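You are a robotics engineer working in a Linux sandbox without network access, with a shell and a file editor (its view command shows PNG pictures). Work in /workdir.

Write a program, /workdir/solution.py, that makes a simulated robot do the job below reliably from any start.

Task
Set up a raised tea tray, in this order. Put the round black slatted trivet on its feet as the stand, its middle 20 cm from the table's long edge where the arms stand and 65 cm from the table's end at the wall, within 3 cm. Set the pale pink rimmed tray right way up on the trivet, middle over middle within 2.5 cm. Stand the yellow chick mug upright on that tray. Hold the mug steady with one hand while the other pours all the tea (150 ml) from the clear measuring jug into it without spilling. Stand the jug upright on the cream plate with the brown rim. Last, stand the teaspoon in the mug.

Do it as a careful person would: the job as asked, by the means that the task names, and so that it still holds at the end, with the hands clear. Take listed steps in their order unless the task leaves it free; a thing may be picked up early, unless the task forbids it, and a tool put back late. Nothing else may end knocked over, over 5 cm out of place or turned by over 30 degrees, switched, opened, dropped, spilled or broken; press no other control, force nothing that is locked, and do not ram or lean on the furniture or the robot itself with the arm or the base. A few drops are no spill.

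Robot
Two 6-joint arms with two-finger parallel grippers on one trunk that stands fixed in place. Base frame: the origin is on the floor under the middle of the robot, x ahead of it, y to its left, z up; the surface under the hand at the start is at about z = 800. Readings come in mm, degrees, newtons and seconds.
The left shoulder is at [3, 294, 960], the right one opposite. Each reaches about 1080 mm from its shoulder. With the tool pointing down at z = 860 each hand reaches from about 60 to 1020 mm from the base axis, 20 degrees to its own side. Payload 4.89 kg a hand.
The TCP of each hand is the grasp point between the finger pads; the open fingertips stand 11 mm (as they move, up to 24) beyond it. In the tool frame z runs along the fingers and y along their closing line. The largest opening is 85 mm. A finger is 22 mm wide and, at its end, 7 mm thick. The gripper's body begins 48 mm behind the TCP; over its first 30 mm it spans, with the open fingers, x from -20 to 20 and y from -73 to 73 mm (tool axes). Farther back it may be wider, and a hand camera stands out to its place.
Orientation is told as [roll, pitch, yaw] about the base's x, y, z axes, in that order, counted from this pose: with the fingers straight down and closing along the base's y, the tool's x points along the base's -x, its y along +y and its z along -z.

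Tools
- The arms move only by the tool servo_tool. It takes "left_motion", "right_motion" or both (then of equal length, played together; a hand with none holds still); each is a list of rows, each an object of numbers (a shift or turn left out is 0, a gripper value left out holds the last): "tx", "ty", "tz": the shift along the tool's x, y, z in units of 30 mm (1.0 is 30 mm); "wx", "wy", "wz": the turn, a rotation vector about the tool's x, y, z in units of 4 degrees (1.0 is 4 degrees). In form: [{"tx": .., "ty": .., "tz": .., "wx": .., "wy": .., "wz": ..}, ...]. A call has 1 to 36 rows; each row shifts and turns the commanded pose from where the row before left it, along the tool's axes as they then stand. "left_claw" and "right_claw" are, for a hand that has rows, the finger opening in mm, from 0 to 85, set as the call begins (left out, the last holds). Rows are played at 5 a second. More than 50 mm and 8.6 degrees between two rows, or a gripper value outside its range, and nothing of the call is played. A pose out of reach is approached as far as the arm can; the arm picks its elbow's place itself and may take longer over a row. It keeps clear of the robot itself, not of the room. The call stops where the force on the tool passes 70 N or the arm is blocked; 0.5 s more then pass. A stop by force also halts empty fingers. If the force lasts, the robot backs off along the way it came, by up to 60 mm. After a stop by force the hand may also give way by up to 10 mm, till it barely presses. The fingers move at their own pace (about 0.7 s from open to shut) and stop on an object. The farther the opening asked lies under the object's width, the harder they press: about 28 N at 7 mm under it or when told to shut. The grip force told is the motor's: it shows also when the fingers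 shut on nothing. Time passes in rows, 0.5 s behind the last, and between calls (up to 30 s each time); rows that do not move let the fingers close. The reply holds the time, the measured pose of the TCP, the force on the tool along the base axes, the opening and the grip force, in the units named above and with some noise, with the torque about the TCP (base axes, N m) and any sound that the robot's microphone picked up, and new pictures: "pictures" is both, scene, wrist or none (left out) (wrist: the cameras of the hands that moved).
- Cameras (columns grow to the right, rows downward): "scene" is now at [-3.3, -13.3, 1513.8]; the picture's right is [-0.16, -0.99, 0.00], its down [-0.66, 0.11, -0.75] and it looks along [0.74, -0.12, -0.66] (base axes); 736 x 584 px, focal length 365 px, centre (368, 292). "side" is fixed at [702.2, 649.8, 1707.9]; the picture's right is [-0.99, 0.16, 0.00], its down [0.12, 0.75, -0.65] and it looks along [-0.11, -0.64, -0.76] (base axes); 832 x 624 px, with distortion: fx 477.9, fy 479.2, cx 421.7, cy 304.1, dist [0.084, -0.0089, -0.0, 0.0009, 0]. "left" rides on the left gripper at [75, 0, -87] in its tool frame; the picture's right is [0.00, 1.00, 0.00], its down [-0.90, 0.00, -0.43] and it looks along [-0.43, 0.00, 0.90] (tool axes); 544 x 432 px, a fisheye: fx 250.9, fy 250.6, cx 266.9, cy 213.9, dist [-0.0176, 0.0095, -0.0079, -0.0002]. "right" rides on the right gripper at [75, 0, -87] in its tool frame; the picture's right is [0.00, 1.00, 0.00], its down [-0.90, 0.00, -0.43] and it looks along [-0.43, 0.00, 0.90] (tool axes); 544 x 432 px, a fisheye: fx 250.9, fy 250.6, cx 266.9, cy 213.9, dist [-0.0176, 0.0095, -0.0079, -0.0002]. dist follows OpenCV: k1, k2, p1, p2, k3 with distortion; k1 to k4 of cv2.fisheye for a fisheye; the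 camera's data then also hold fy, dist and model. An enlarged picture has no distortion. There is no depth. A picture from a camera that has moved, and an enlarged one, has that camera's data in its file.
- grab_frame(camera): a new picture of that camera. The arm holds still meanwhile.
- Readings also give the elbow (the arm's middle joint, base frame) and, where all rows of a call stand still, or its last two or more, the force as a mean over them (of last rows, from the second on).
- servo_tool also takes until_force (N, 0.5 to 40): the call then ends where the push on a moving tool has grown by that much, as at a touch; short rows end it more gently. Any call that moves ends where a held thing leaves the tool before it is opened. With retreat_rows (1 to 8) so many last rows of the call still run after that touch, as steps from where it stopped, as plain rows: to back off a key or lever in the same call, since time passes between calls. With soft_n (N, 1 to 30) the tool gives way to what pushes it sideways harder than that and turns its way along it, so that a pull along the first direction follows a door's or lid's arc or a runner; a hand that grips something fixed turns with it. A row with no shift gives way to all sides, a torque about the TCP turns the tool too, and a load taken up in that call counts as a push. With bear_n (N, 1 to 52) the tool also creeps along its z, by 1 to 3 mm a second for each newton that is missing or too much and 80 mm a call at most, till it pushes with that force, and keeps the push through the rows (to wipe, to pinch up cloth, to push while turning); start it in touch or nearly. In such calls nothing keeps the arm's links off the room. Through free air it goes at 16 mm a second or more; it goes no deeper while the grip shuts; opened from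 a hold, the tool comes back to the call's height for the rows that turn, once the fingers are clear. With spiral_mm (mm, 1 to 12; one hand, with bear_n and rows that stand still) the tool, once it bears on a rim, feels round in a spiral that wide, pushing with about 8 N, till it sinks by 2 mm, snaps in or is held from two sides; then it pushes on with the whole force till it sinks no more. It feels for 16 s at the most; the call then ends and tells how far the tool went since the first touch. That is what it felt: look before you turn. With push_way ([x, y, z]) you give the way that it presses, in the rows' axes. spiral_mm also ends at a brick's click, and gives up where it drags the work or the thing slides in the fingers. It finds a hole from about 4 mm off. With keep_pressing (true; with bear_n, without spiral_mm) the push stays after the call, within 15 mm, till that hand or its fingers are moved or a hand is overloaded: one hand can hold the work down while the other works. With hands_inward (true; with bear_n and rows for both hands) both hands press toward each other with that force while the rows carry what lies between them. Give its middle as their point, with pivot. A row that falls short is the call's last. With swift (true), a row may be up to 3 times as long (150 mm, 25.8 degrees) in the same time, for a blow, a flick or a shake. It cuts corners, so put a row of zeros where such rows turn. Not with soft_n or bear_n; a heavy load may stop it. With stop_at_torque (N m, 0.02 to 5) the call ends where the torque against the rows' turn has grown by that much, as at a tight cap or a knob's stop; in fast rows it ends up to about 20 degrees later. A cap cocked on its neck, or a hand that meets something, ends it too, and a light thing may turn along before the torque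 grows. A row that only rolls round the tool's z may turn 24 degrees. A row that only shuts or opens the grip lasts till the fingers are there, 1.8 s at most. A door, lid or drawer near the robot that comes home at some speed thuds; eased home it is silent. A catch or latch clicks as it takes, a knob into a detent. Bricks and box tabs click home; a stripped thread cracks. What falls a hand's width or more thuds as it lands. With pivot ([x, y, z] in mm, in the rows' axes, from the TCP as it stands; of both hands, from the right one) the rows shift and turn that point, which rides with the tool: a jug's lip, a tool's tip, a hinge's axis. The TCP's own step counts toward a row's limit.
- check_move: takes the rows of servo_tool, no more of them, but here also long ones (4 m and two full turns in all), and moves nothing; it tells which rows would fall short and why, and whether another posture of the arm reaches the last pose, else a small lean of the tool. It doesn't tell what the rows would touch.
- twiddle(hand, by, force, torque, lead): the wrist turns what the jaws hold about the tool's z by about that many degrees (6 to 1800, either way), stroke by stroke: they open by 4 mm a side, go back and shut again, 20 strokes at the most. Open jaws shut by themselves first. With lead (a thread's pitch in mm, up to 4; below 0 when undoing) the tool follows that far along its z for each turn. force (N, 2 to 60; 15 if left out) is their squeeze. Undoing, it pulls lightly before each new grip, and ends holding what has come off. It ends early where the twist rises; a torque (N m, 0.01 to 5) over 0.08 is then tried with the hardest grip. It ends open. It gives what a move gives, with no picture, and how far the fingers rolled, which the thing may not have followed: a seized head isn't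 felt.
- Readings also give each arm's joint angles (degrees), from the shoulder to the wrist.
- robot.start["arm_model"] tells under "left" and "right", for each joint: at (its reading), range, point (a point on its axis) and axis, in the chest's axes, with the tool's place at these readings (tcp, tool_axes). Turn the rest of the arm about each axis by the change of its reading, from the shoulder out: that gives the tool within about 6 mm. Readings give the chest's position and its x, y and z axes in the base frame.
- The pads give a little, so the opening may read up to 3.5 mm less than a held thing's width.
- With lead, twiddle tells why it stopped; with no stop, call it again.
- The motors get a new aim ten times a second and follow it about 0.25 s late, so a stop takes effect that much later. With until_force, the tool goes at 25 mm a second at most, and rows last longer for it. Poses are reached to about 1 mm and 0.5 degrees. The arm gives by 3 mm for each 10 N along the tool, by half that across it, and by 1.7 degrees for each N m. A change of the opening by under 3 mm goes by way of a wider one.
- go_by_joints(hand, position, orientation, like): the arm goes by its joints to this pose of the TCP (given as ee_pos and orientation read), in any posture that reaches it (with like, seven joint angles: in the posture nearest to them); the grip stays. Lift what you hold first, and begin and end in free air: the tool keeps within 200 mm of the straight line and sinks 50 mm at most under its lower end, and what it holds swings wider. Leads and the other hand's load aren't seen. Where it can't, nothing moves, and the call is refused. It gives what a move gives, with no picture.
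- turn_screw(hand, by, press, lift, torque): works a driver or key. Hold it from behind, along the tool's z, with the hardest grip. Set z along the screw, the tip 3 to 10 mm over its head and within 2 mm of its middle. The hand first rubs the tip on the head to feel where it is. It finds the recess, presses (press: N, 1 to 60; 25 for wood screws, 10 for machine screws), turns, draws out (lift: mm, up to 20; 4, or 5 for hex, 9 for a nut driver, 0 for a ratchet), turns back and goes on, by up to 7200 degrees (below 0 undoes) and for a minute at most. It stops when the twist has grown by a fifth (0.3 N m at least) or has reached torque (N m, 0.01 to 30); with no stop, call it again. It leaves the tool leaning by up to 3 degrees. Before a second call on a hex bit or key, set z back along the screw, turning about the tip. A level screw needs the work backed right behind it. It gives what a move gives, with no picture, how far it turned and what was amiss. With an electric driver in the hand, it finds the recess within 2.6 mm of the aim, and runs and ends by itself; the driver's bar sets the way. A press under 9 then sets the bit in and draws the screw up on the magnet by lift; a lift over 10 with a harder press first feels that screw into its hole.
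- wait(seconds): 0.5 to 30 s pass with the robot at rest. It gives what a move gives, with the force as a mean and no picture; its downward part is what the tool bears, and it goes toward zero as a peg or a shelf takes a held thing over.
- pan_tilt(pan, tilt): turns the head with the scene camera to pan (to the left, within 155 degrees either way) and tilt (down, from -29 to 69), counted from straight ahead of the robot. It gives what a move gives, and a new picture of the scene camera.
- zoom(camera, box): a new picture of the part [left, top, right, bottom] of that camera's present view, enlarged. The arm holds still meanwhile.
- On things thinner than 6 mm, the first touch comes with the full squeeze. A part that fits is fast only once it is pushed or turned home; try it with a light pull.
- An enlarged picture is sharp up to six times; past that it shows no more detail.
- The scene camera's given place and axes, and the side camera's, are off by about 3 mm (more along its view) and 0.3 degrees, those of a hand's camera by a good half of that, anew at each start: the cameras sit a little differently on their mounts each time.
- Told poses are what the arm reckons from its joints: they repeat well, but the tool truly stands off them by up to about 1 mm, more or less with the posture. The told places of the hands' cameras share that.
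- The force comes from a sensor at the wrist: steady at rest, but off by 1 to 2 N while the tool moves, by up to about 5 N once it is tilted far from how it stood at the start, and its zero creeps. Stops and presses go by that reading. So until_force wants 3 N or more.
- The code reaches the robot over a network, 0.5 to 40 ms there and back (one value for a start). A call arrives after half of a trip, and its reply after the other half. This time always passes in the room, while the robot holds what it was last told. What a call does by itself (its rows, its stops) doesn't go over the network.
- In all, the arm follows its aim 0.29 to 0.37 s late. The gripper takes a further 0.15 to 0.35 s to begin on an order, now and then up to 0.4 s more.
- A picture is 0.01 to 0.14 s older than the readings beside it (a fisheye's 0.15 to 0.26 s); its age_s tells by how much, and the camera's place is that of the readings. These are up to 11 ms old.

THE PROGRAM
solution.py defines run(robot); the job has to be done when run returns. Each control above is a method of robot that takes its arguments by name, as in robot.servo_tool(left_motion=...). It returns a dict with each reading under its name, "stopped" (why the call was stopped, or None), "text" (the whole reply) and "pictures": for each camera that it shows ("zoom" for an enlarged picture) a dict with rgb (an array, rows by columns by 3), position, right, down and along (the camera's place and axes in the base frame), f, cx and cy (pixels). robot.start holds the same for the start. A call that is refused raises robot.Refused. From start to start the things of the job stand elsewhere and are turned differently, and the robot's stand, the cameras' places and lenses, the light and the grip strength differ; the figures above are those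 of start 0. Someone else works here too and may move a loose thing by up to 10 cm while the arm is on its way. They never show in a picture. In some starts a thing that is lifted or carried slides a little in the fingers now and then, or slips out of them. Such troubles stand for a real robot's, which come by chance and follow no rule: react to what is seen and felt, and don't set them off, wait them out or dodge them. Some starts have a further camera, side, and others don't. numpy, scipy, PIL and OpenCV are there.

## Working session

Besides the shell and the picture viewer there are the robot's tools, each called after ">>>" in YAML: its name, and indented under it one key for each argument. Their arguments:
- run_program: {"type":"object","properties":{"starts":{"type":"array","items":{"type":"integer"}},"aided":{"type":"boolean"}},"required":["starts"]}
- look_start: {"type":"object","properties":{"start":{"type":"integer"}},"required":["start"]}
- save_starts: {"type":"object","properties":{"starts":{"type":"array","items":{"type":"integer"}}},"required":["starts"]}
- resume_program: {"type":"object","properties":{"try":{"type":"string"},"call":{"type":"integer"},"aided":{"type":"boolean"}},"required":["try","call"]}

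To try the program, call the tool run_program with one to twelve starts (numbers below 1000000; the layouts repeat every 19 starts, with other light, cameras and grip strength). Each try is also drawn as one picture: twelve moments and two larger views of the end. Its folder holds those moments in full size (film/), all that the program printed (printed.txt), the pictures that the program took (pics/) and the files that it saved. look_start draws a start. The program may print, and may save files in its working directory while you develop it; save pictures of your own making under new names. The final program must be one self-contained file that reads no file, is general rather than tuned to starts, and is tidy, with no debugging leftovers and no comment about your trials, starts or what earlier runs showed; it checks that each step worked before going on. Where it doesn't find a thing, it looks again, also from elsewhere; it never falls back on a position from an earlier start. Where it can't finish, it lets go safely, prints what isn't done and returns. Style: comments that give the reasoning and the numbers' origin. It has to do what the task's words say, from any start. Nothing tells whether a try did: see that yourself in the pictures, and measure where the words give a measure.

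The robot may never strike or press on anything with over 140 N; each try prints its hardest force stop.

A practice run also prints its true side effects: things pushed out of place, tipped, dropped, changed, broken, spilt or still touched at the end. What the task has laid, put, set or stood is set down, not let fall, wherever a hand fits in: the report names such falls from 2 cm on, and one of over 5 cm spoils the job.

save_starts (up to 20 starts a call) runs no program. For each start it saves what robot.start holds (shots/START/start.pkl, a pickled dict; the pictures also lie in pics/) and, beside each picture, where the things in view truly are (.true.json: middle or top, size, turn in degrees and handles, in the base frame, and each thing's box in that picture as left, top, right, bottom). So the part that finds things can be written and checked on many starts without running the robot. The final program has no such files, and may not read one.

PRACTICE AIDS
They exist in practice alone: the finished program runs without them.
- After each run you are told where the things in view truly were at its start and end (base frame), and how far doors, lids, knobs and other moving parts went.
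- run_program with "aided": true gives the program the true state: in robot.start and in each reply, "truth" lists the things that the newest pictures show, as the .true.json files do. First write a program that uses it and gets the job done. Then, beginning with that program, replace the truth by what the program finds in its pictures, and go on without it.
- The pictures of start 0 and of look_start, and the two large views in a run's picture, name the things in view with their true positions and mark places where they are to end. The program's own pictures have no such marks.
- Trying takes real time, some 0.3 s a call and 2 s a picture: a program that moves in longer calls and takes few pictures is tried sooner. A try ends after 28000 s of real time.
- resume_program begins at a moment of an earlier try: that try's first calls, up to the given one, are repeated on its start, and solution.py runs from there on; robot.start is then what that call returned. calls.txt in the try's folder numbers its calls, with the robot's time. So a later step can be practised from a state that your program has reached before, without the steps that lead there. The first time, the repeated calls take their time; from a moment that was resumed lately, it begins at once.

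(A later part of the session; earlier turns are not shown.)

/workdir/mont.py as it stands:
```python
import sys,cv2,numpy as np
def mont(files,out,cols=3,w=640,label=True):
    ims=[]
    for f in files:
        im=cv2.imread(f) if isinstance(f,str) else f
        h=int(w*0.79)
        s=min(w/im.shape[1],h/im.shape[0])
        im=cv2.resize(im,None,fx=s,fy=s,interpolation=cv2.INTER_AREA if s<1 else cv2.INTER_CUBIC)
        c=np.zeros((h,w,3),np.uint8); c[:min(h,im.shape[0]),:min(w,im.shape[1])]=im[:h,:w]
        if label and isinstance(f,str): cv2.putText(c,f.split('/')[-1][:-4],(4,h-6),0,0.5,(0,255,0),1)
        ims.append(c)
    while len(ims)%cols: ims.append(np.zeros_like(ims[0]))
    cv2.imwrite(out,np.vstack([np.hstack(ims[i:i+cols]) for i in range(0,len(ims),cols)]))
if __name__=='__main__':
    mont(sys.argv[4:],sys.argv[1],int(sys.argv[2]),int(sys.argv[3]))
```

View /workdir/view/a.png

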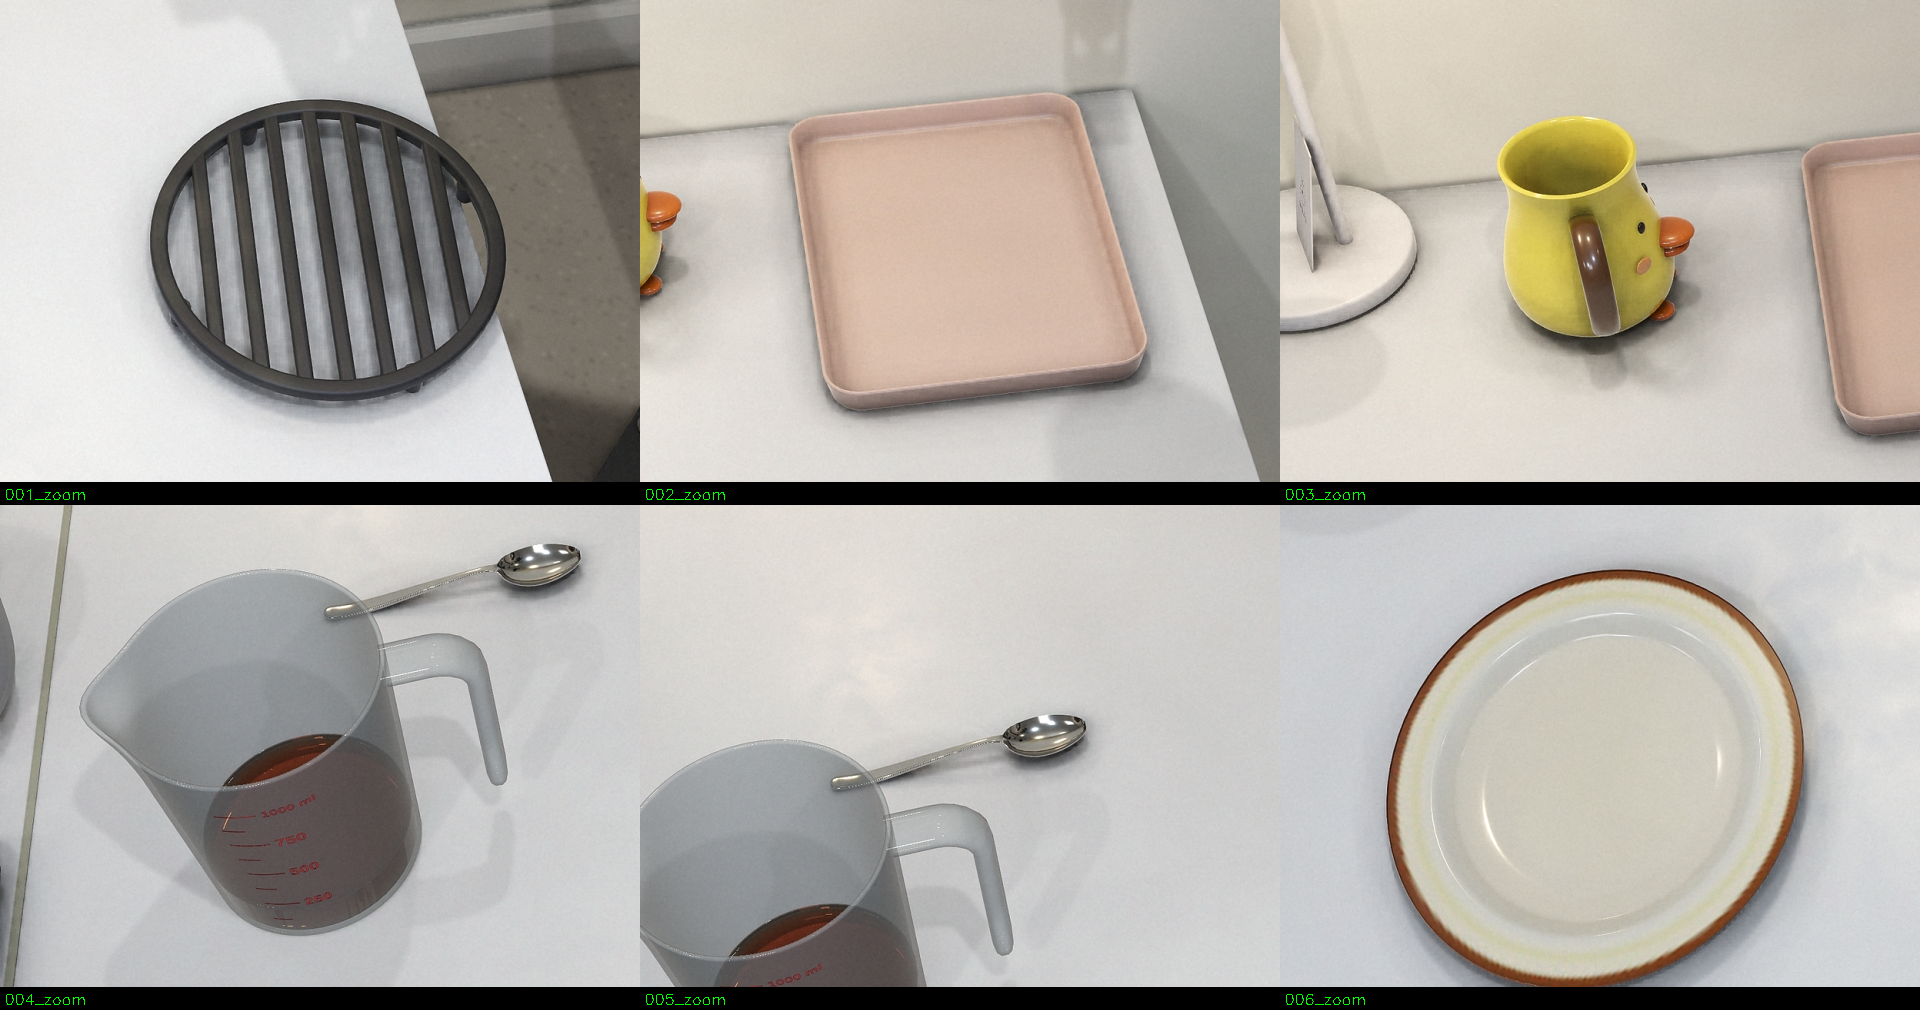

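View /workdir/view/b.png

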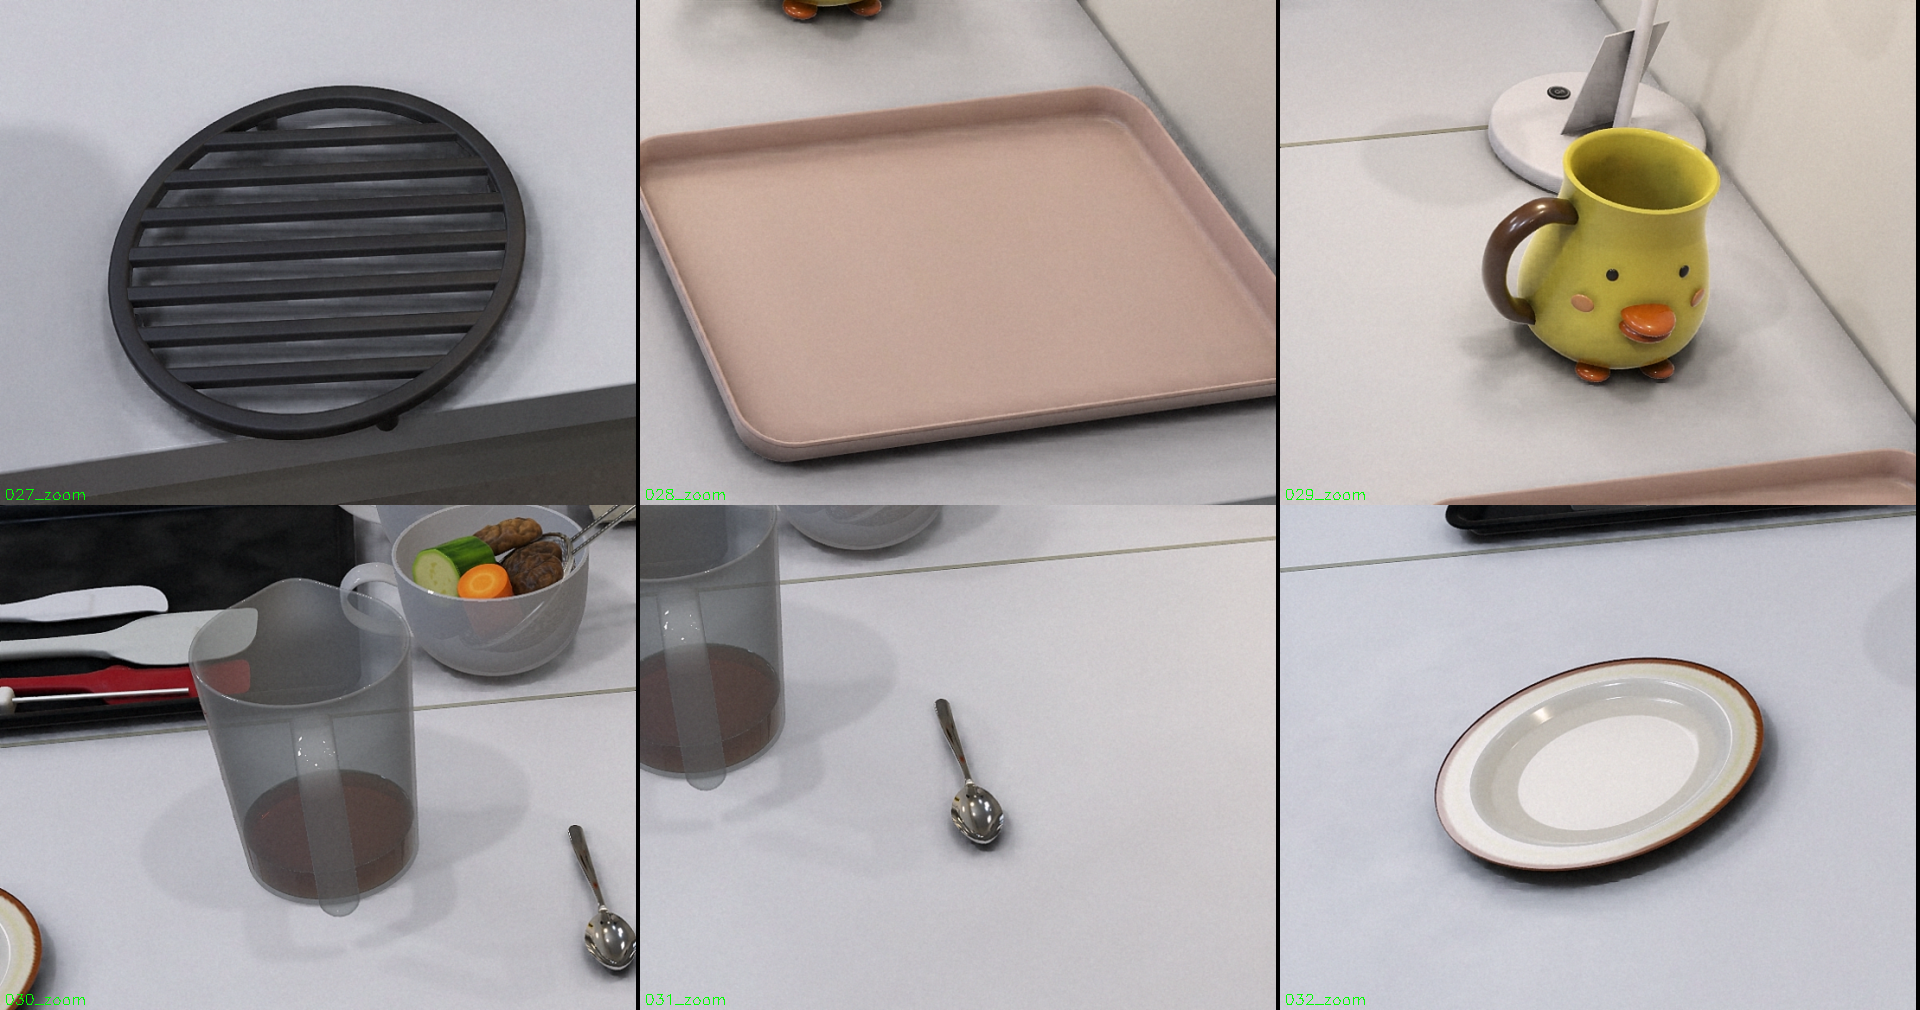

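View /workdir/view/c.png

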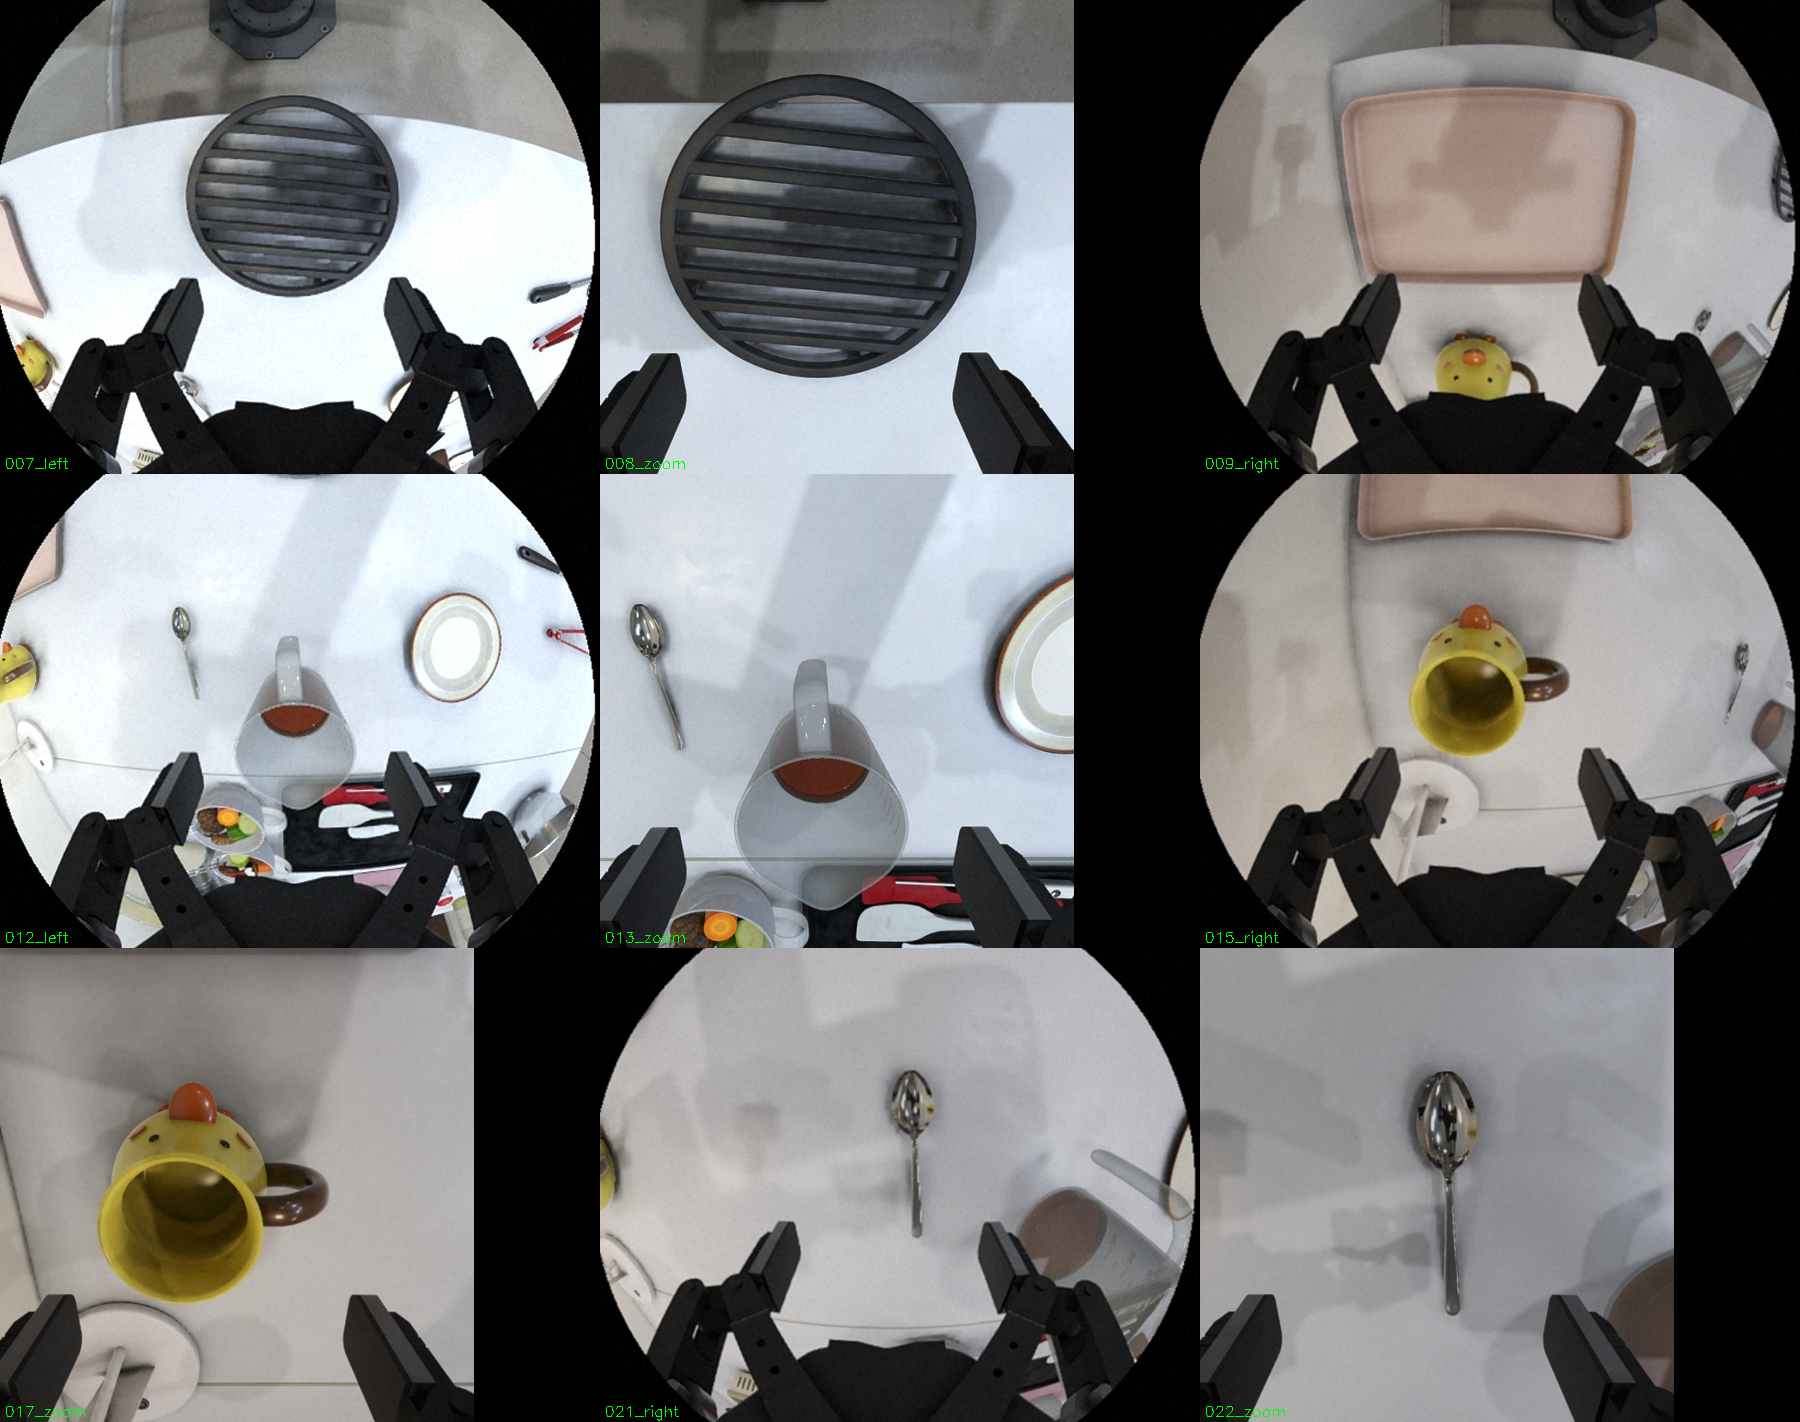

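```bash
cd /workdir; cat > dev.py <<'E'
import numpy as np, cv2, json, pickle
from scipy.spatial.transform import Rotation as Rot
def load(path):
    path=path[:-4] if path.endswith('.png') else path
    c=json.load(open(path+'.json'))
    c={k:(np.array(v,float) if isinstance(v,list) else v) for k,v in c.items()}
    c['rgb']=cv2.imread(path+'.png')[:,:,::-1].copy()
    return c
def proj(c,P):
    d=np.asarray(P,float)-c['position']
    x,y,z=d@c['right'],d@c['down'],d@c['along']
    if c.get('model')=='fisheye':
        r=np.hypot(x,y)+1e-9;th=np.arctan2(r,z);k=c['dist']
        td=th*(1+k[0]*th**2+k[1]*th**4+k[2]*th**6+k[3]*th**8)
        return np.stack([c['cx']+c['f']*td*x/r,c['cy']+c['fy']*td*y/r],-1)
    return np.stack([c['cx']+c['f']*x/z,c['cy']+c['f']*y/z],-1)
def ray(c,u,v):
    d=c['along']+c['right']*(u-c['cx'])/c['f']+c['down']*(v-c['cy'])/c['f']
    return d/np.linalg.norm(d)
def hit(c,u,v,p0,n):
    d=ray(c,u,v); return c['position']+d*((np.array(p0)-c['position'])@n)/(d@n)
def plane_view(c,o,ex,ey,w,h,s):
    X,Y=np.meshgrid(np.arange(int(w*s))/s-w/2,np.arange(int(h*s))/s-h/2)
    uv=proj(c,np.array(o)+X[...,None]*np.array(ex)+Y[...,None]*np.array(ey)).astype(np.float32)
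    return cv2.remap(c['rgb'][:,:,::-1].copy(),uv[...,0],uv[...,1],cv2.INTER_CUBIC)
def grid(im,w,h,s,step=10):
    im=im.copy();o=im.copy()
    for k in range(-int(w/2//step),int(w/2//step)+1):
        x=int((k*step+w/2)*s);cv2.line(o,(x,0),(x,im.shape[0]),(255,0,0) if k%5==0 else (0,160,0),1)
    for k in range(-int(h/2//step),int(h/2//step)+1):
        y=int((k*step+h/2)*s);cv2.line(o,(0,y),(im.shape[1],y),(255,0,0) if k%5==0 else (0,160,0),1)
    return cv2.addWeighted(im,.7,o,.3,0)
E
python3 - <<'E'
from dev import *
P='runs/002_start0/pics/'
def u(a): return np.array([np.cos(np.radians(a)),np.sin(np.radians(a)),0])
a=grid(plane_view(load(P+'008_zoom'),[508,70,818],u(-96),u(-186),200,200,4),200,200,4)
b=grid(plane_view(load(P+'004_zoom'),[893,63,875],u(-176),[0,0,-1],200,200,4),200,200,4)
cv2.imwrite('view/a.png',np.hstack([a,b]))
E
```

```text
(no output)
```

View /workdir/view/a.png

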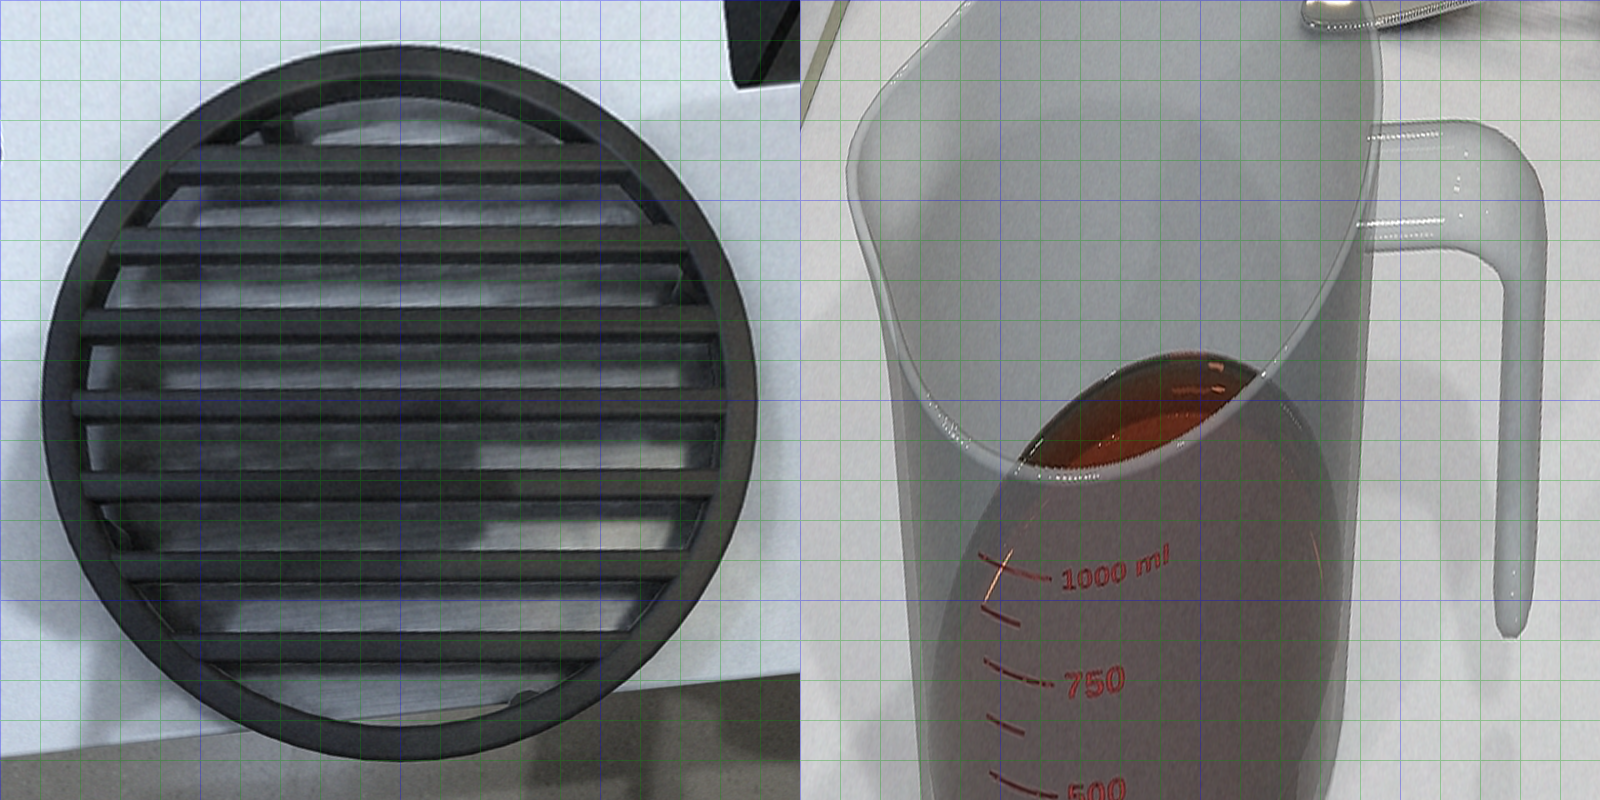

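```bash
cd /workdir; cat > kin.py <<'E'
import numpy as np
from scipy.spatial.transform import Rotation
UP=np.array([0.,0,1]); R0=np.diag([-1.,1,-1])
def unit(v): 
    v=np.asarray(v,float); return v/np.linalg.norm(v,axis=-1,keepdims=True)
def way(deg): return np.array([np.cos(np.radians(deg)),np.sin(np.radians(deg)),0.])
def turn(axis,deg): return Rotation.from_rotvec(unit(axis)*np.radians(deg)).as_matrix()
def pose(p,R=np.eye(3)):
    T=np.eye(4);T[:3,:3]=R;T[:3,3]=p;return T
def inv(T): return pose(-T[:3,:3].T@T[:3,3],T[:3,:3].T)
def aim(heading,lean=0.,flip=False):
    R=turn(UP,heading)@turn([0,1,0],-lean)@R0
    return R@np.diag([-1.,-1,1]) if flip else R
def shifted(T,d): return pose(T[:3,3]+np.asarray(d,float),T[:3,:3])
def backed(T,d): return shifted(T,-d*T[:3,2])
def tcp(r,h): return pose(r[h+'_ee_pos'],Rotation.from_euler('xyz',r[h+'_orientation'],degrees=True).as_matrix()@R0)
def line(A,B,step=45,ang=8,ease=False):
    rv=Rotation.from_matrix(A[:3,:3].T@B[:3,:3]).as_rotvec()
    k=1.5 if ease else 1
    n=int(max(1,np.ceil(k*np.linalg.norm(B[:3,3]-A[:3,3])/step),np.ceil(k*np.degrees(np.linalg.norm(rv))/ang)))
    s=np.arange(1,n+1)/n
    if ease: s=s*s*(3-2*s)
    return [pose(A[:3,3]+(B[:3,3]-A[:3,3])*t,A[:3,:3]@Rotation.from_rotvec(rv*t).as_matrix()) for t in s]
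def rows(A,path):
    out=[]
    for B in path:
        D=inv(A)@B;t=D[:3,3]/30;w=Rotation.from_matrix(D[:3,:3]).as_rotvec(degrees=True)/4
        out.append(dict(zip(('tx','ty','tz','wx','wy','wz'),map(float,(*t,*w)))));A=B
    return out
def ik(T,hand):
    s=1 if hand=='left' else -1
    T=np.asarray(T);p,x,z=T[...,:3,3],T[...,:3,0],T[...,:3,2]
    W=p-242*z-[60,420*s,960]
    r=np.hypot(W[...,0],W[...,1])
    psi=np.arctan2(W[...,1],W[...,0])+s*np.arcsin(np.clip(134/r,-1,1))
    d=np.stack([np.cos(psi),np.sin(psi),0*psi],-1);a=np.stack([-np.sin(psi),np.cos(psi),0*psi],-1)
    q6=np.arccos(np.clip(-s*(z*a).sum(-1),-1,1))
    phi=np.arctan2(-(z*d).sum(-1),-z[...,2])
    e=np.cos(phi)[...,None]*d-np.sin(phi)[...,None]*UP
    V=W-100*e;u,h=(V*d).sum(-1),V[...,2]
    c=(u*u+h*h-425**2-392**2)/(2*425*392)
    q4=np.arccos(np.clip(c,-1,1))
    q2=np.arctan2(u,h)-np.arctan2(392*np.sin(q4),425+392*np.cos(q4))
    q7=-s*np.arctan2((np.cross(-e,x)*z).sum(-1),(-e*x).sum(-1))
    return np.degrees(np.stack([-s*psi,q2,0*q2,q4,q2+q4-phi,q6,q7],-1)),np.hypot(u,h)
class Bot:
    def __init__(s,robot):
        s.robot=robot;s.r=robot.start;s.cmd={h:tcp(s.r,h) for h in('left','right')}
    def at(s,h): return tcp(s.r,h)
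    def play(s,h,path,claw=None,**k):
        for i in range(0,len(path),36):
            part=path[i:i+36];kw=dict(k)
            if claw is not None: kw[h+'_claw']=claw
            if i+36<len(path): kw.pop('pictures',None)
            s.r=s.robot.servo_tool(**{h+'_motion':rows(s.cmd[h],part)},**kw)
            s.cmd[h]=part[-1]
            e=np.linalg.norm(s.at(h)[:3,3]-part[-1][:3,3])
            if s.r['stopped'] or e>8:
                print('STOP',s.r['stopped'],round(e,1), s.r['text'].split('clock')[0][-300:]);s.cmd[h]=s.at(h);break
        s.show(h)
    def show(s,h,tag=''):
        r=s.r
        extra=[l for l in r['text'].split('\n') if 'sound' in l.lower() or 'left the' in l]
        print(tag,h[0],r['clock'],r[h+'_ee_pos'],r[h+'_orientation'],'F',r[h+'_force'],'M',r[h+'_torque'],'gap',r[h+'_finger_gap'],r[h+'_gripper_force'],*extra)
    def go(s,h,*goals,step=45,ang=8,ease=False,**k):
        path=[];A=s.cmd[h]
        for B in goals: path+=line(A,B,step,ang,ease);A=B
        s.play(h,path,**k)
    def grip(s,h,claw,n=7,**k): s.play(h,[s.cmd[h]]*n,claw=claw,**k)
    def truth(s,name=None):
        T={t['name']:t for t in s.r['truth']}
        return T if name is None else T.get(name)
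    def zoom_at(s,cam,P,radius):
        from dev import proj
        c=s.robot.grab_frame(camera=cam)['pictures'][cam]
        u,v=proj(c,P);k=radius*c['f']/np.linalg.norm(np.array(P)-c['position'])
        H,W=c['rgb'].shape[:2]
        s.r=s.robot.zoom(camera=cam,box=[int(max(0,u-k*1.26)),int(max(0,v-k)),int(min(W,u+k*1.26)),int(min(H,v+k))])
E
cat > solution.py <<'E'
import sys; sys.path.insert(0,'/workdir')
from kin import *
def run(robot):
    b=Bot(robot); T=b.truth()
    for h in('left','right'): print(ik(b.at(h),h), b.r[h+'_joint angles'])
    b.go('right',pose([400,-350,1200],R0))
    for i in range(2): b.grip('right',None,2)
    b.go('right',pose([500,-250,1200],aim(30,30)))
    print(ik(b.at('right'),'right'), b.r['right_joint angles'])
    for i in range(2): b.grip('right',None,2)
    b.go('right',pose([300,-350,1200],aim(0,0)))
    j=np.array(T['measuring jug']['centre']);y=T['measuring jug']['yaw']
    # level camera views of the jug
    def campose(P,heading,dist,pitch):
        R=aim(heading,90-pitch-25.5)
        look=turn(UP,heading)@np.array([np.cos(np.radians(pitch)),0,-np.sin(np.radians(pitch))])
        return pose(P-look*dist-R@[75,0,-87],R)
    def campose2(P,heading,dist,pitch):
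        R=aim(heading,90-pitch+25.5,True)
        look=turn(UP,heading)@np.array([np.cos(np.radians(pitch)),0,-np.sin(np.radians(pitch))])
        return pose(P-look*dist-R@[75,0,-87],R)
    G=campose(j,y-90,300,8); G=shifted(G,[0,0,40]); print(G[:3,3],ik(G,'left'))
    b.go('left',shifted(G,[0,0,150]),G)
    print(ik(b.at('left'),'left'), b.r['left_joint angles'])
    b.zoom_at('left',j,110)
    b.go('left',shifted(G,[0,0,150]))
    G=pose(j+[-40,0,170],aim(0,20))
    b.go('left',G)
    b.zoom_at('left',j+[0,0,72],110)
    b.go('left',pose([350,450,1200],R0))
    s=np.array(T['teaspoon']['centre']);y=T['teaspoon']['yaw']
    G=campose(s,y+90-75,230,20); print(G[:3,3],ik(G,'right'))
    m=np.array(T['chick mug']['centre'])
    G=shifted(campose(m,-25,270,8),[0,0,40]);print(G[:3,3],ik(G,'right'))
    b.go('right',shifted(G,[0,0,150]),G)
    b.zoom_at('right',m,90)
    b.go('right',shifted(G,[0,0,150]))
    G=pose(m+[-40,50,170],aim(-30,25))
    b.go('right',G)
    b.zoom_at('right',m+[0,0,50],90)
    b.go('right',pose([300,-350,1200],aim(0,0)))
    b.zoom_at('scene',[990,-520,960],230)
    b.zoom_at('side',[990,-520,960],230)
    b.zoom_at('scene',j,110)
    b.zoom_at('scene',s,90)
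    b.zoom_at('side',s,90)
    b.zoom_at('scene',[430,-630,800],150)
    b.zoom_at('side',[1200,0,800],350)
    b.zoom_at('scene',[1200,0,800],350)
E
```

```text
(no output)
```

>>> run_program:
  starts: [9]
  aided: true

```text
start 9: the program ran to its end; ended at 30 s after 39 calls; force stops 0; side effects: none; picture: runs/003_start9/film.png
truly, at the start (base frame, mm): trivet middle [657.0, 91.0, 809.0], turned 82.0 degrees; back table top [740.0, 134.0, 800.0], turned 90.0 degrees; small tray middle [535.0, -295.0, 810.0], turned 90.0 degrees; chick mug middle [828.0, -500.0, 857.0], turned -58.0 degrees; measuring jug middle [868.0, 57.0, 872.0], turned 88.0 degrees; side plate middle [884.0, 390.0, 809.0], turned 66.0 degrees; teaspoon middle [904.0, -261.0, 807.0], turned 21.0 degrees
truly, at the end (base frame, mm): trivet middle [657.0, 91.0, 809.0], turned 82.0 degrees; back table top [740.0, 134.0, 800.0], turned 90.0 degrees; small tray middle [535.0, -295.0, 810.0], turned 90.0 degrees; chick mug middle [828.0, -500.0, 857.0], turned -58.0 degrees; measuring jug middle [868.0, 57.0, 872.0], turned 88.0 degrees; side plate middle [884.0, 390.0, 809.0], turned 66.0 degrees; teaspoon middle [904.0, -261.0, 807.0], turned 21.0 degrees
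truly, parts that move: lamp head turns from -30 (shut) to 50 (open) degrees: -0.4 at the start, -0.4 to -0.4 on the way, -0.4 at the end; lamp button slides from 0 (shut) to 2 (open) mm: -0 at the start, -0 to -0 on the way, -0 at the end
0.2, 1200.0] [-0.2, -0.2, 0.1] F [0.0, -0.1, 0.3] M [0.03, -0.01, 0.03] gap 85.3 0.1
 r 2.4 [399.7, -350.3, 1199.9] [-0.1, 0.0, 0.1] F [0.1, -0.2, -0.1] M [0.02, 0.0, 0.03] gap 85.3 0.0
 r 3.5 [399.7, -350.3, 1199.9] [-0.1, -0.1, 0.1] F [-0.2, -0.2, -0.2] M [0.03, -0.03, 0.02] gap 85.3 0.1
 r 5.4 [499.5, -249.8, 1200.5] [0.1, -29.7, 30.0] F [-0.9, 0.3, 0.4] M [-0.09, -0.08, -0.05] gap 85.3 0.0
(array([ -4.16713917, -21.42911018,  -0.        , 109.6029054 ,
       113.38549854,  73.75783795, -30.53807767]), np.float64(471.69971372413283)) [-4.2, -21.4, 0.0, 109.6, 113.4, 73.7, -30.5]
 r 6.5 [499.1, -250.2, 1200.3] [0.1, -29.9, 30.0] F [-1.0, 0.2, 0.7] M [-0.09, -0.07, -0.05] gap 85.3 0.0
 r 7.6 [499.1, -250.2, 1200.2] [0.1, -29.9, 30.0] F [-1.1, -0.1, 0.9] M [-0.07, -0.06, -0.04] gap 85.3 0.1
 r 9.5 [299.5, -349.4, 1200.4] [0.0, -0.2, -0.1] F [-0.4, -0.2, -0.3] M [0.03, -0.05, 0.02] gap 85.3 0.0
[684.97448196  63.39139193 968.27484922] (array([ 25.4224104 ,  31.63145162,   0.        , 108.55791472,
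       194.3855821 , 109.35834508,  13.44700968]), np.float64(477.74862399406953))
 l 12.6 [684.7, 63.4, 968.5] [-0.2, -56.7, -1.8] F [1.5, 0.1, 1.2] M [-0.05, 0.21, 0.01] gap 85.3 0.1
(array([ 25.44049657,  31.67180196,   0.        , 108.64066265,
       194.71949409, 109.38754998,  13.4967825 ]), np.float64(477.2710604183366)) [25.4, 31.7, 0.0, 108.6, 194.7, 109.4, 13.5]
 l 14.2 [684.7, 63.3, 1118.4] [-0.2, -56.6, -1.8] F [2.3, -0.2, 0.8] M [-0.03, 0.23, 0.02] gap 85.3 0.0
 l 15.9 [828.3, 57.4, 1041.5] [0.1, -19.9, -0.2] F [0.2, 0.6, 0.4] M [-0.11, 0.02, -0.02] gap 85.3 0.1
 l 19.6 [350.1, 449.0, 1199.6] [-0.1, -0.3, -0.1] F [0.4, 0.0, 0.3] M [-0.01, 0.06, 0.0] gap 85.3 0.1
[ 821.75823421 -320.75214042  876.18003871] (array([-12.43123027,  39.17065858,   0.        ,  99.71249175,
       171.98902144,  58.37266578, -38.80748767]), np.float64(527.3298148730817))
[ 688.94606797 -435.1580866   949.09965619] (array([ -8.3289112 ,  25.6578485 ,   0.        , 125.29582653,
       206.31203144, 103.84067423,   9.38530901]), np.float64(376.5191205696414))
 r 23.1 [688.5, -435.3, 949.2] [0.2, -56.4, -25.2] F [1.1, 2.0, -0.1] M [-0.2, 0.14, -0.24] gap 85.3 0.0
 r 24.6 [687.9, -435.4, 1099.2] [0.2, -56.3, -25.2] F [0.8, 2.6, -0.6] M [-0.27, 0.04, -0.3] gap 85.3 0.1
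 r 26.2 [787.2, -450.4, 1027.0] [-0.2, -24.8, -30.1] F [0.1, 1.3, -0.5] M [-0.22, 0.04, -0.04] gap 85.3 0.1
 r 29.3 [299.8, -350.0, 1199.8] [0.2, -0.1, 0.0] F [-0.4, -0.4, 0.0] M [0.06, -0.05, 0.0] gap 85.3 0.0
```

```bash
cd /workdir; P=runs/003_start9/pics; ls $P/*zoom.png;  python3 mont.py view/a.png 4 480 $P/*zoom.png
```

```text
runs/003_start9/pics/012_zoom.png
runs/003_start9/pics/016_zoom.png
runs/003_start9/pics/021_zoom.png
runs/003_start9/pics/026_zoom.png
runs/003_start9/pics/029_zoom.png
runs/003_start9/pics/031_zoom.png
runs/003_start9/pics/033_zoom.png
runs/003_start9/pics/035_zoom.png
runs/003_start9/pics/037_zoom.png
runs/003_start9/pics/039_zoom.png
runs/003_start9/pics/041_zoom.png
runs/003_start9/pics/043_zoom.png
```

View /workdir/view/a.png

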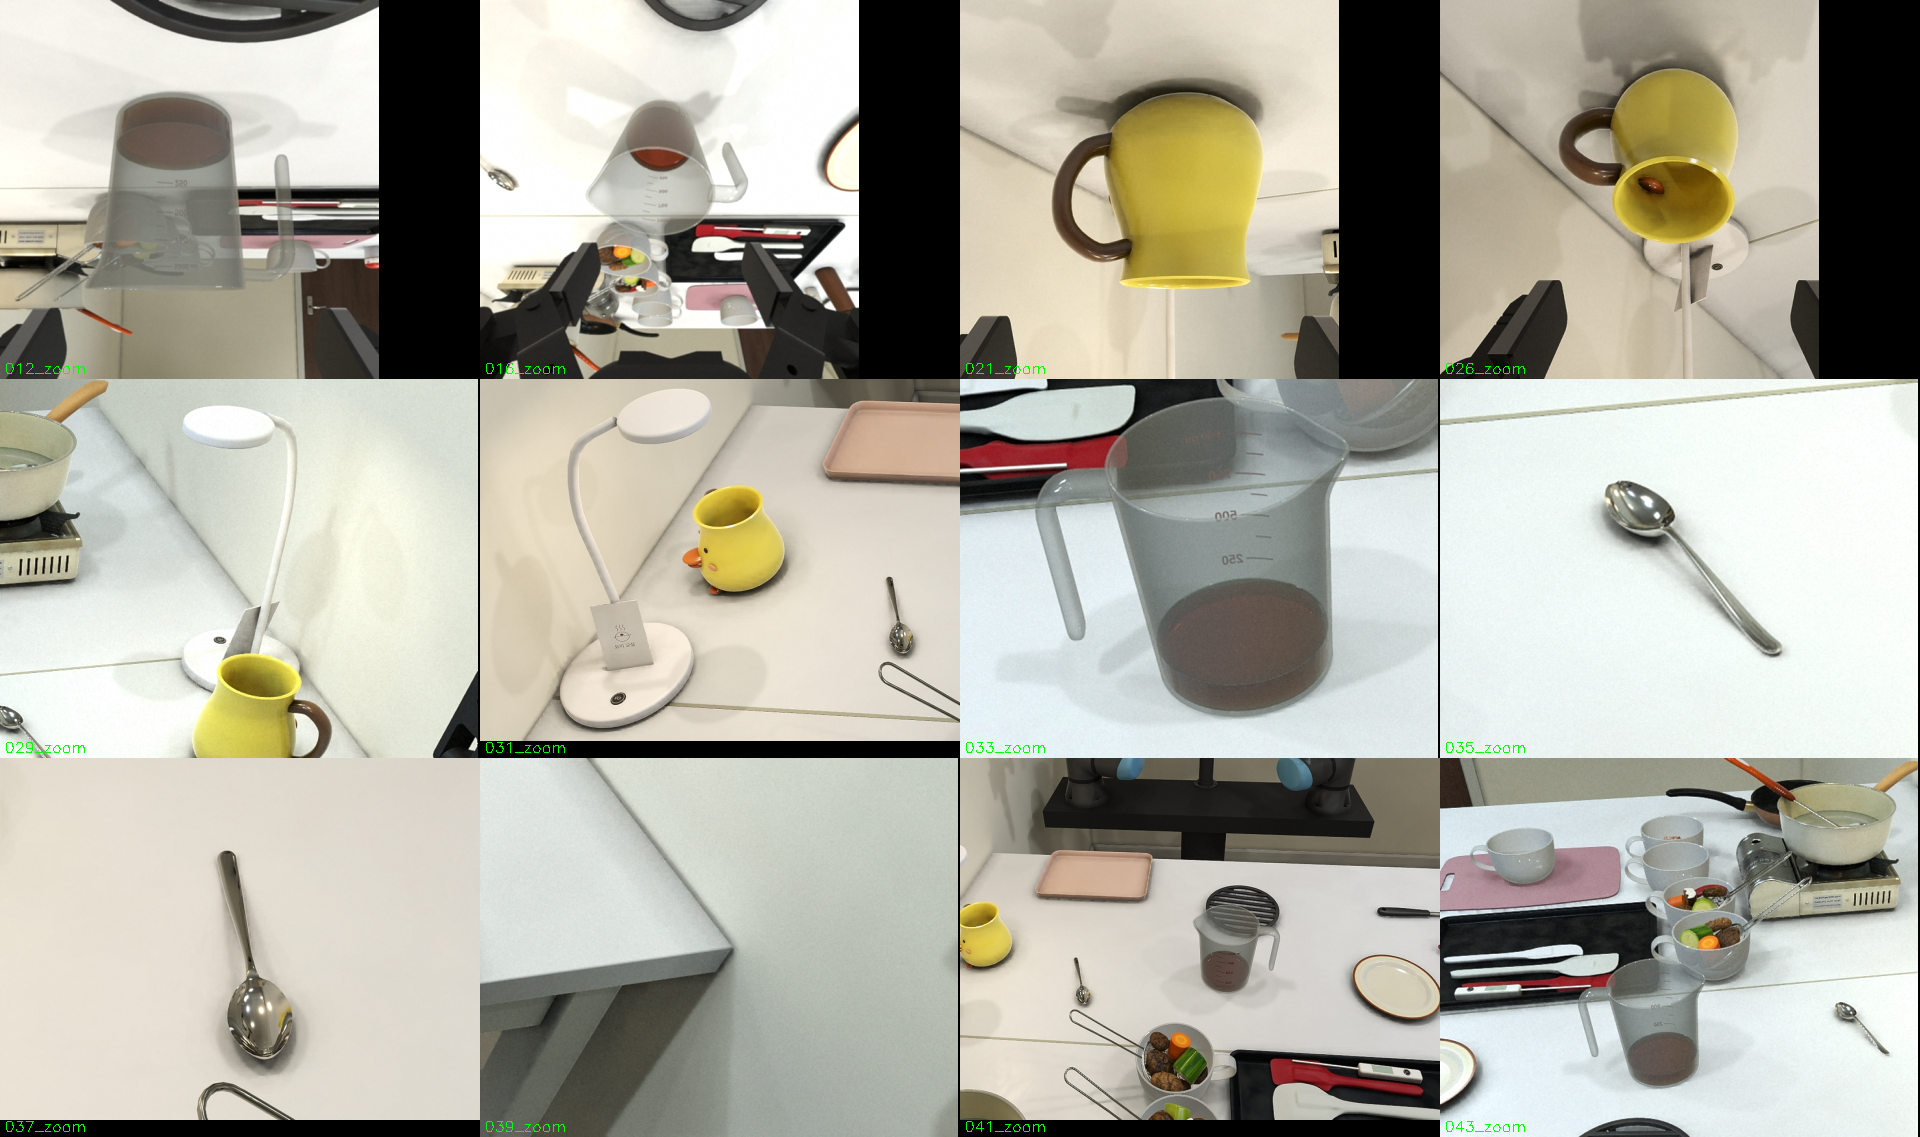

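```bash
cd /workdir; python3 - <<'E'
from dev import *
P='runs/003_start9/pics/'
def u(a): return np.array([np.cos(np.radians(a)),np.sin(np.radians(a)),0])
a=grid(plane_view(load(P+'012_zoom'),[868,57,900],u(88),[0,0,-1],200,220,4),200,220,4)
# mug axis: bbox centre minus offsets
m=np.array([828,-500,850.])-u(-58)*12.5-u(-148)*17.5
b=grid(plane_view(load(P+'021_zoom'),m,u(-115),[0,0,-1],200,220,4),200,220,4)
cv2.imwrite('view/a.png',np.hstack([a,b]))
a=grid(plane_view(load(P+'016_zoom'),[868,57,945],u(88),u(-2),200,200,3),200,200,3)
b=grid(plane_view(load(P+'026_zoom'),m+[0,0,64],u(-148),u(-238),200,200,3),200,200,3)
c=grid(plane_view(load(P+'037_zoom'),[904,-261,807],u(21),u(-69),200,100,3),200,100,3)
d=grid(plane_view(load(P+'035_zoom'),[904,-261,807],u(21),u(-69),200,100,3),200,100,3)
cv2.imwrite('view/b.png',np.hstack([a,b,np.vstack([c,d])]))
E
```

```text
(no output)
```

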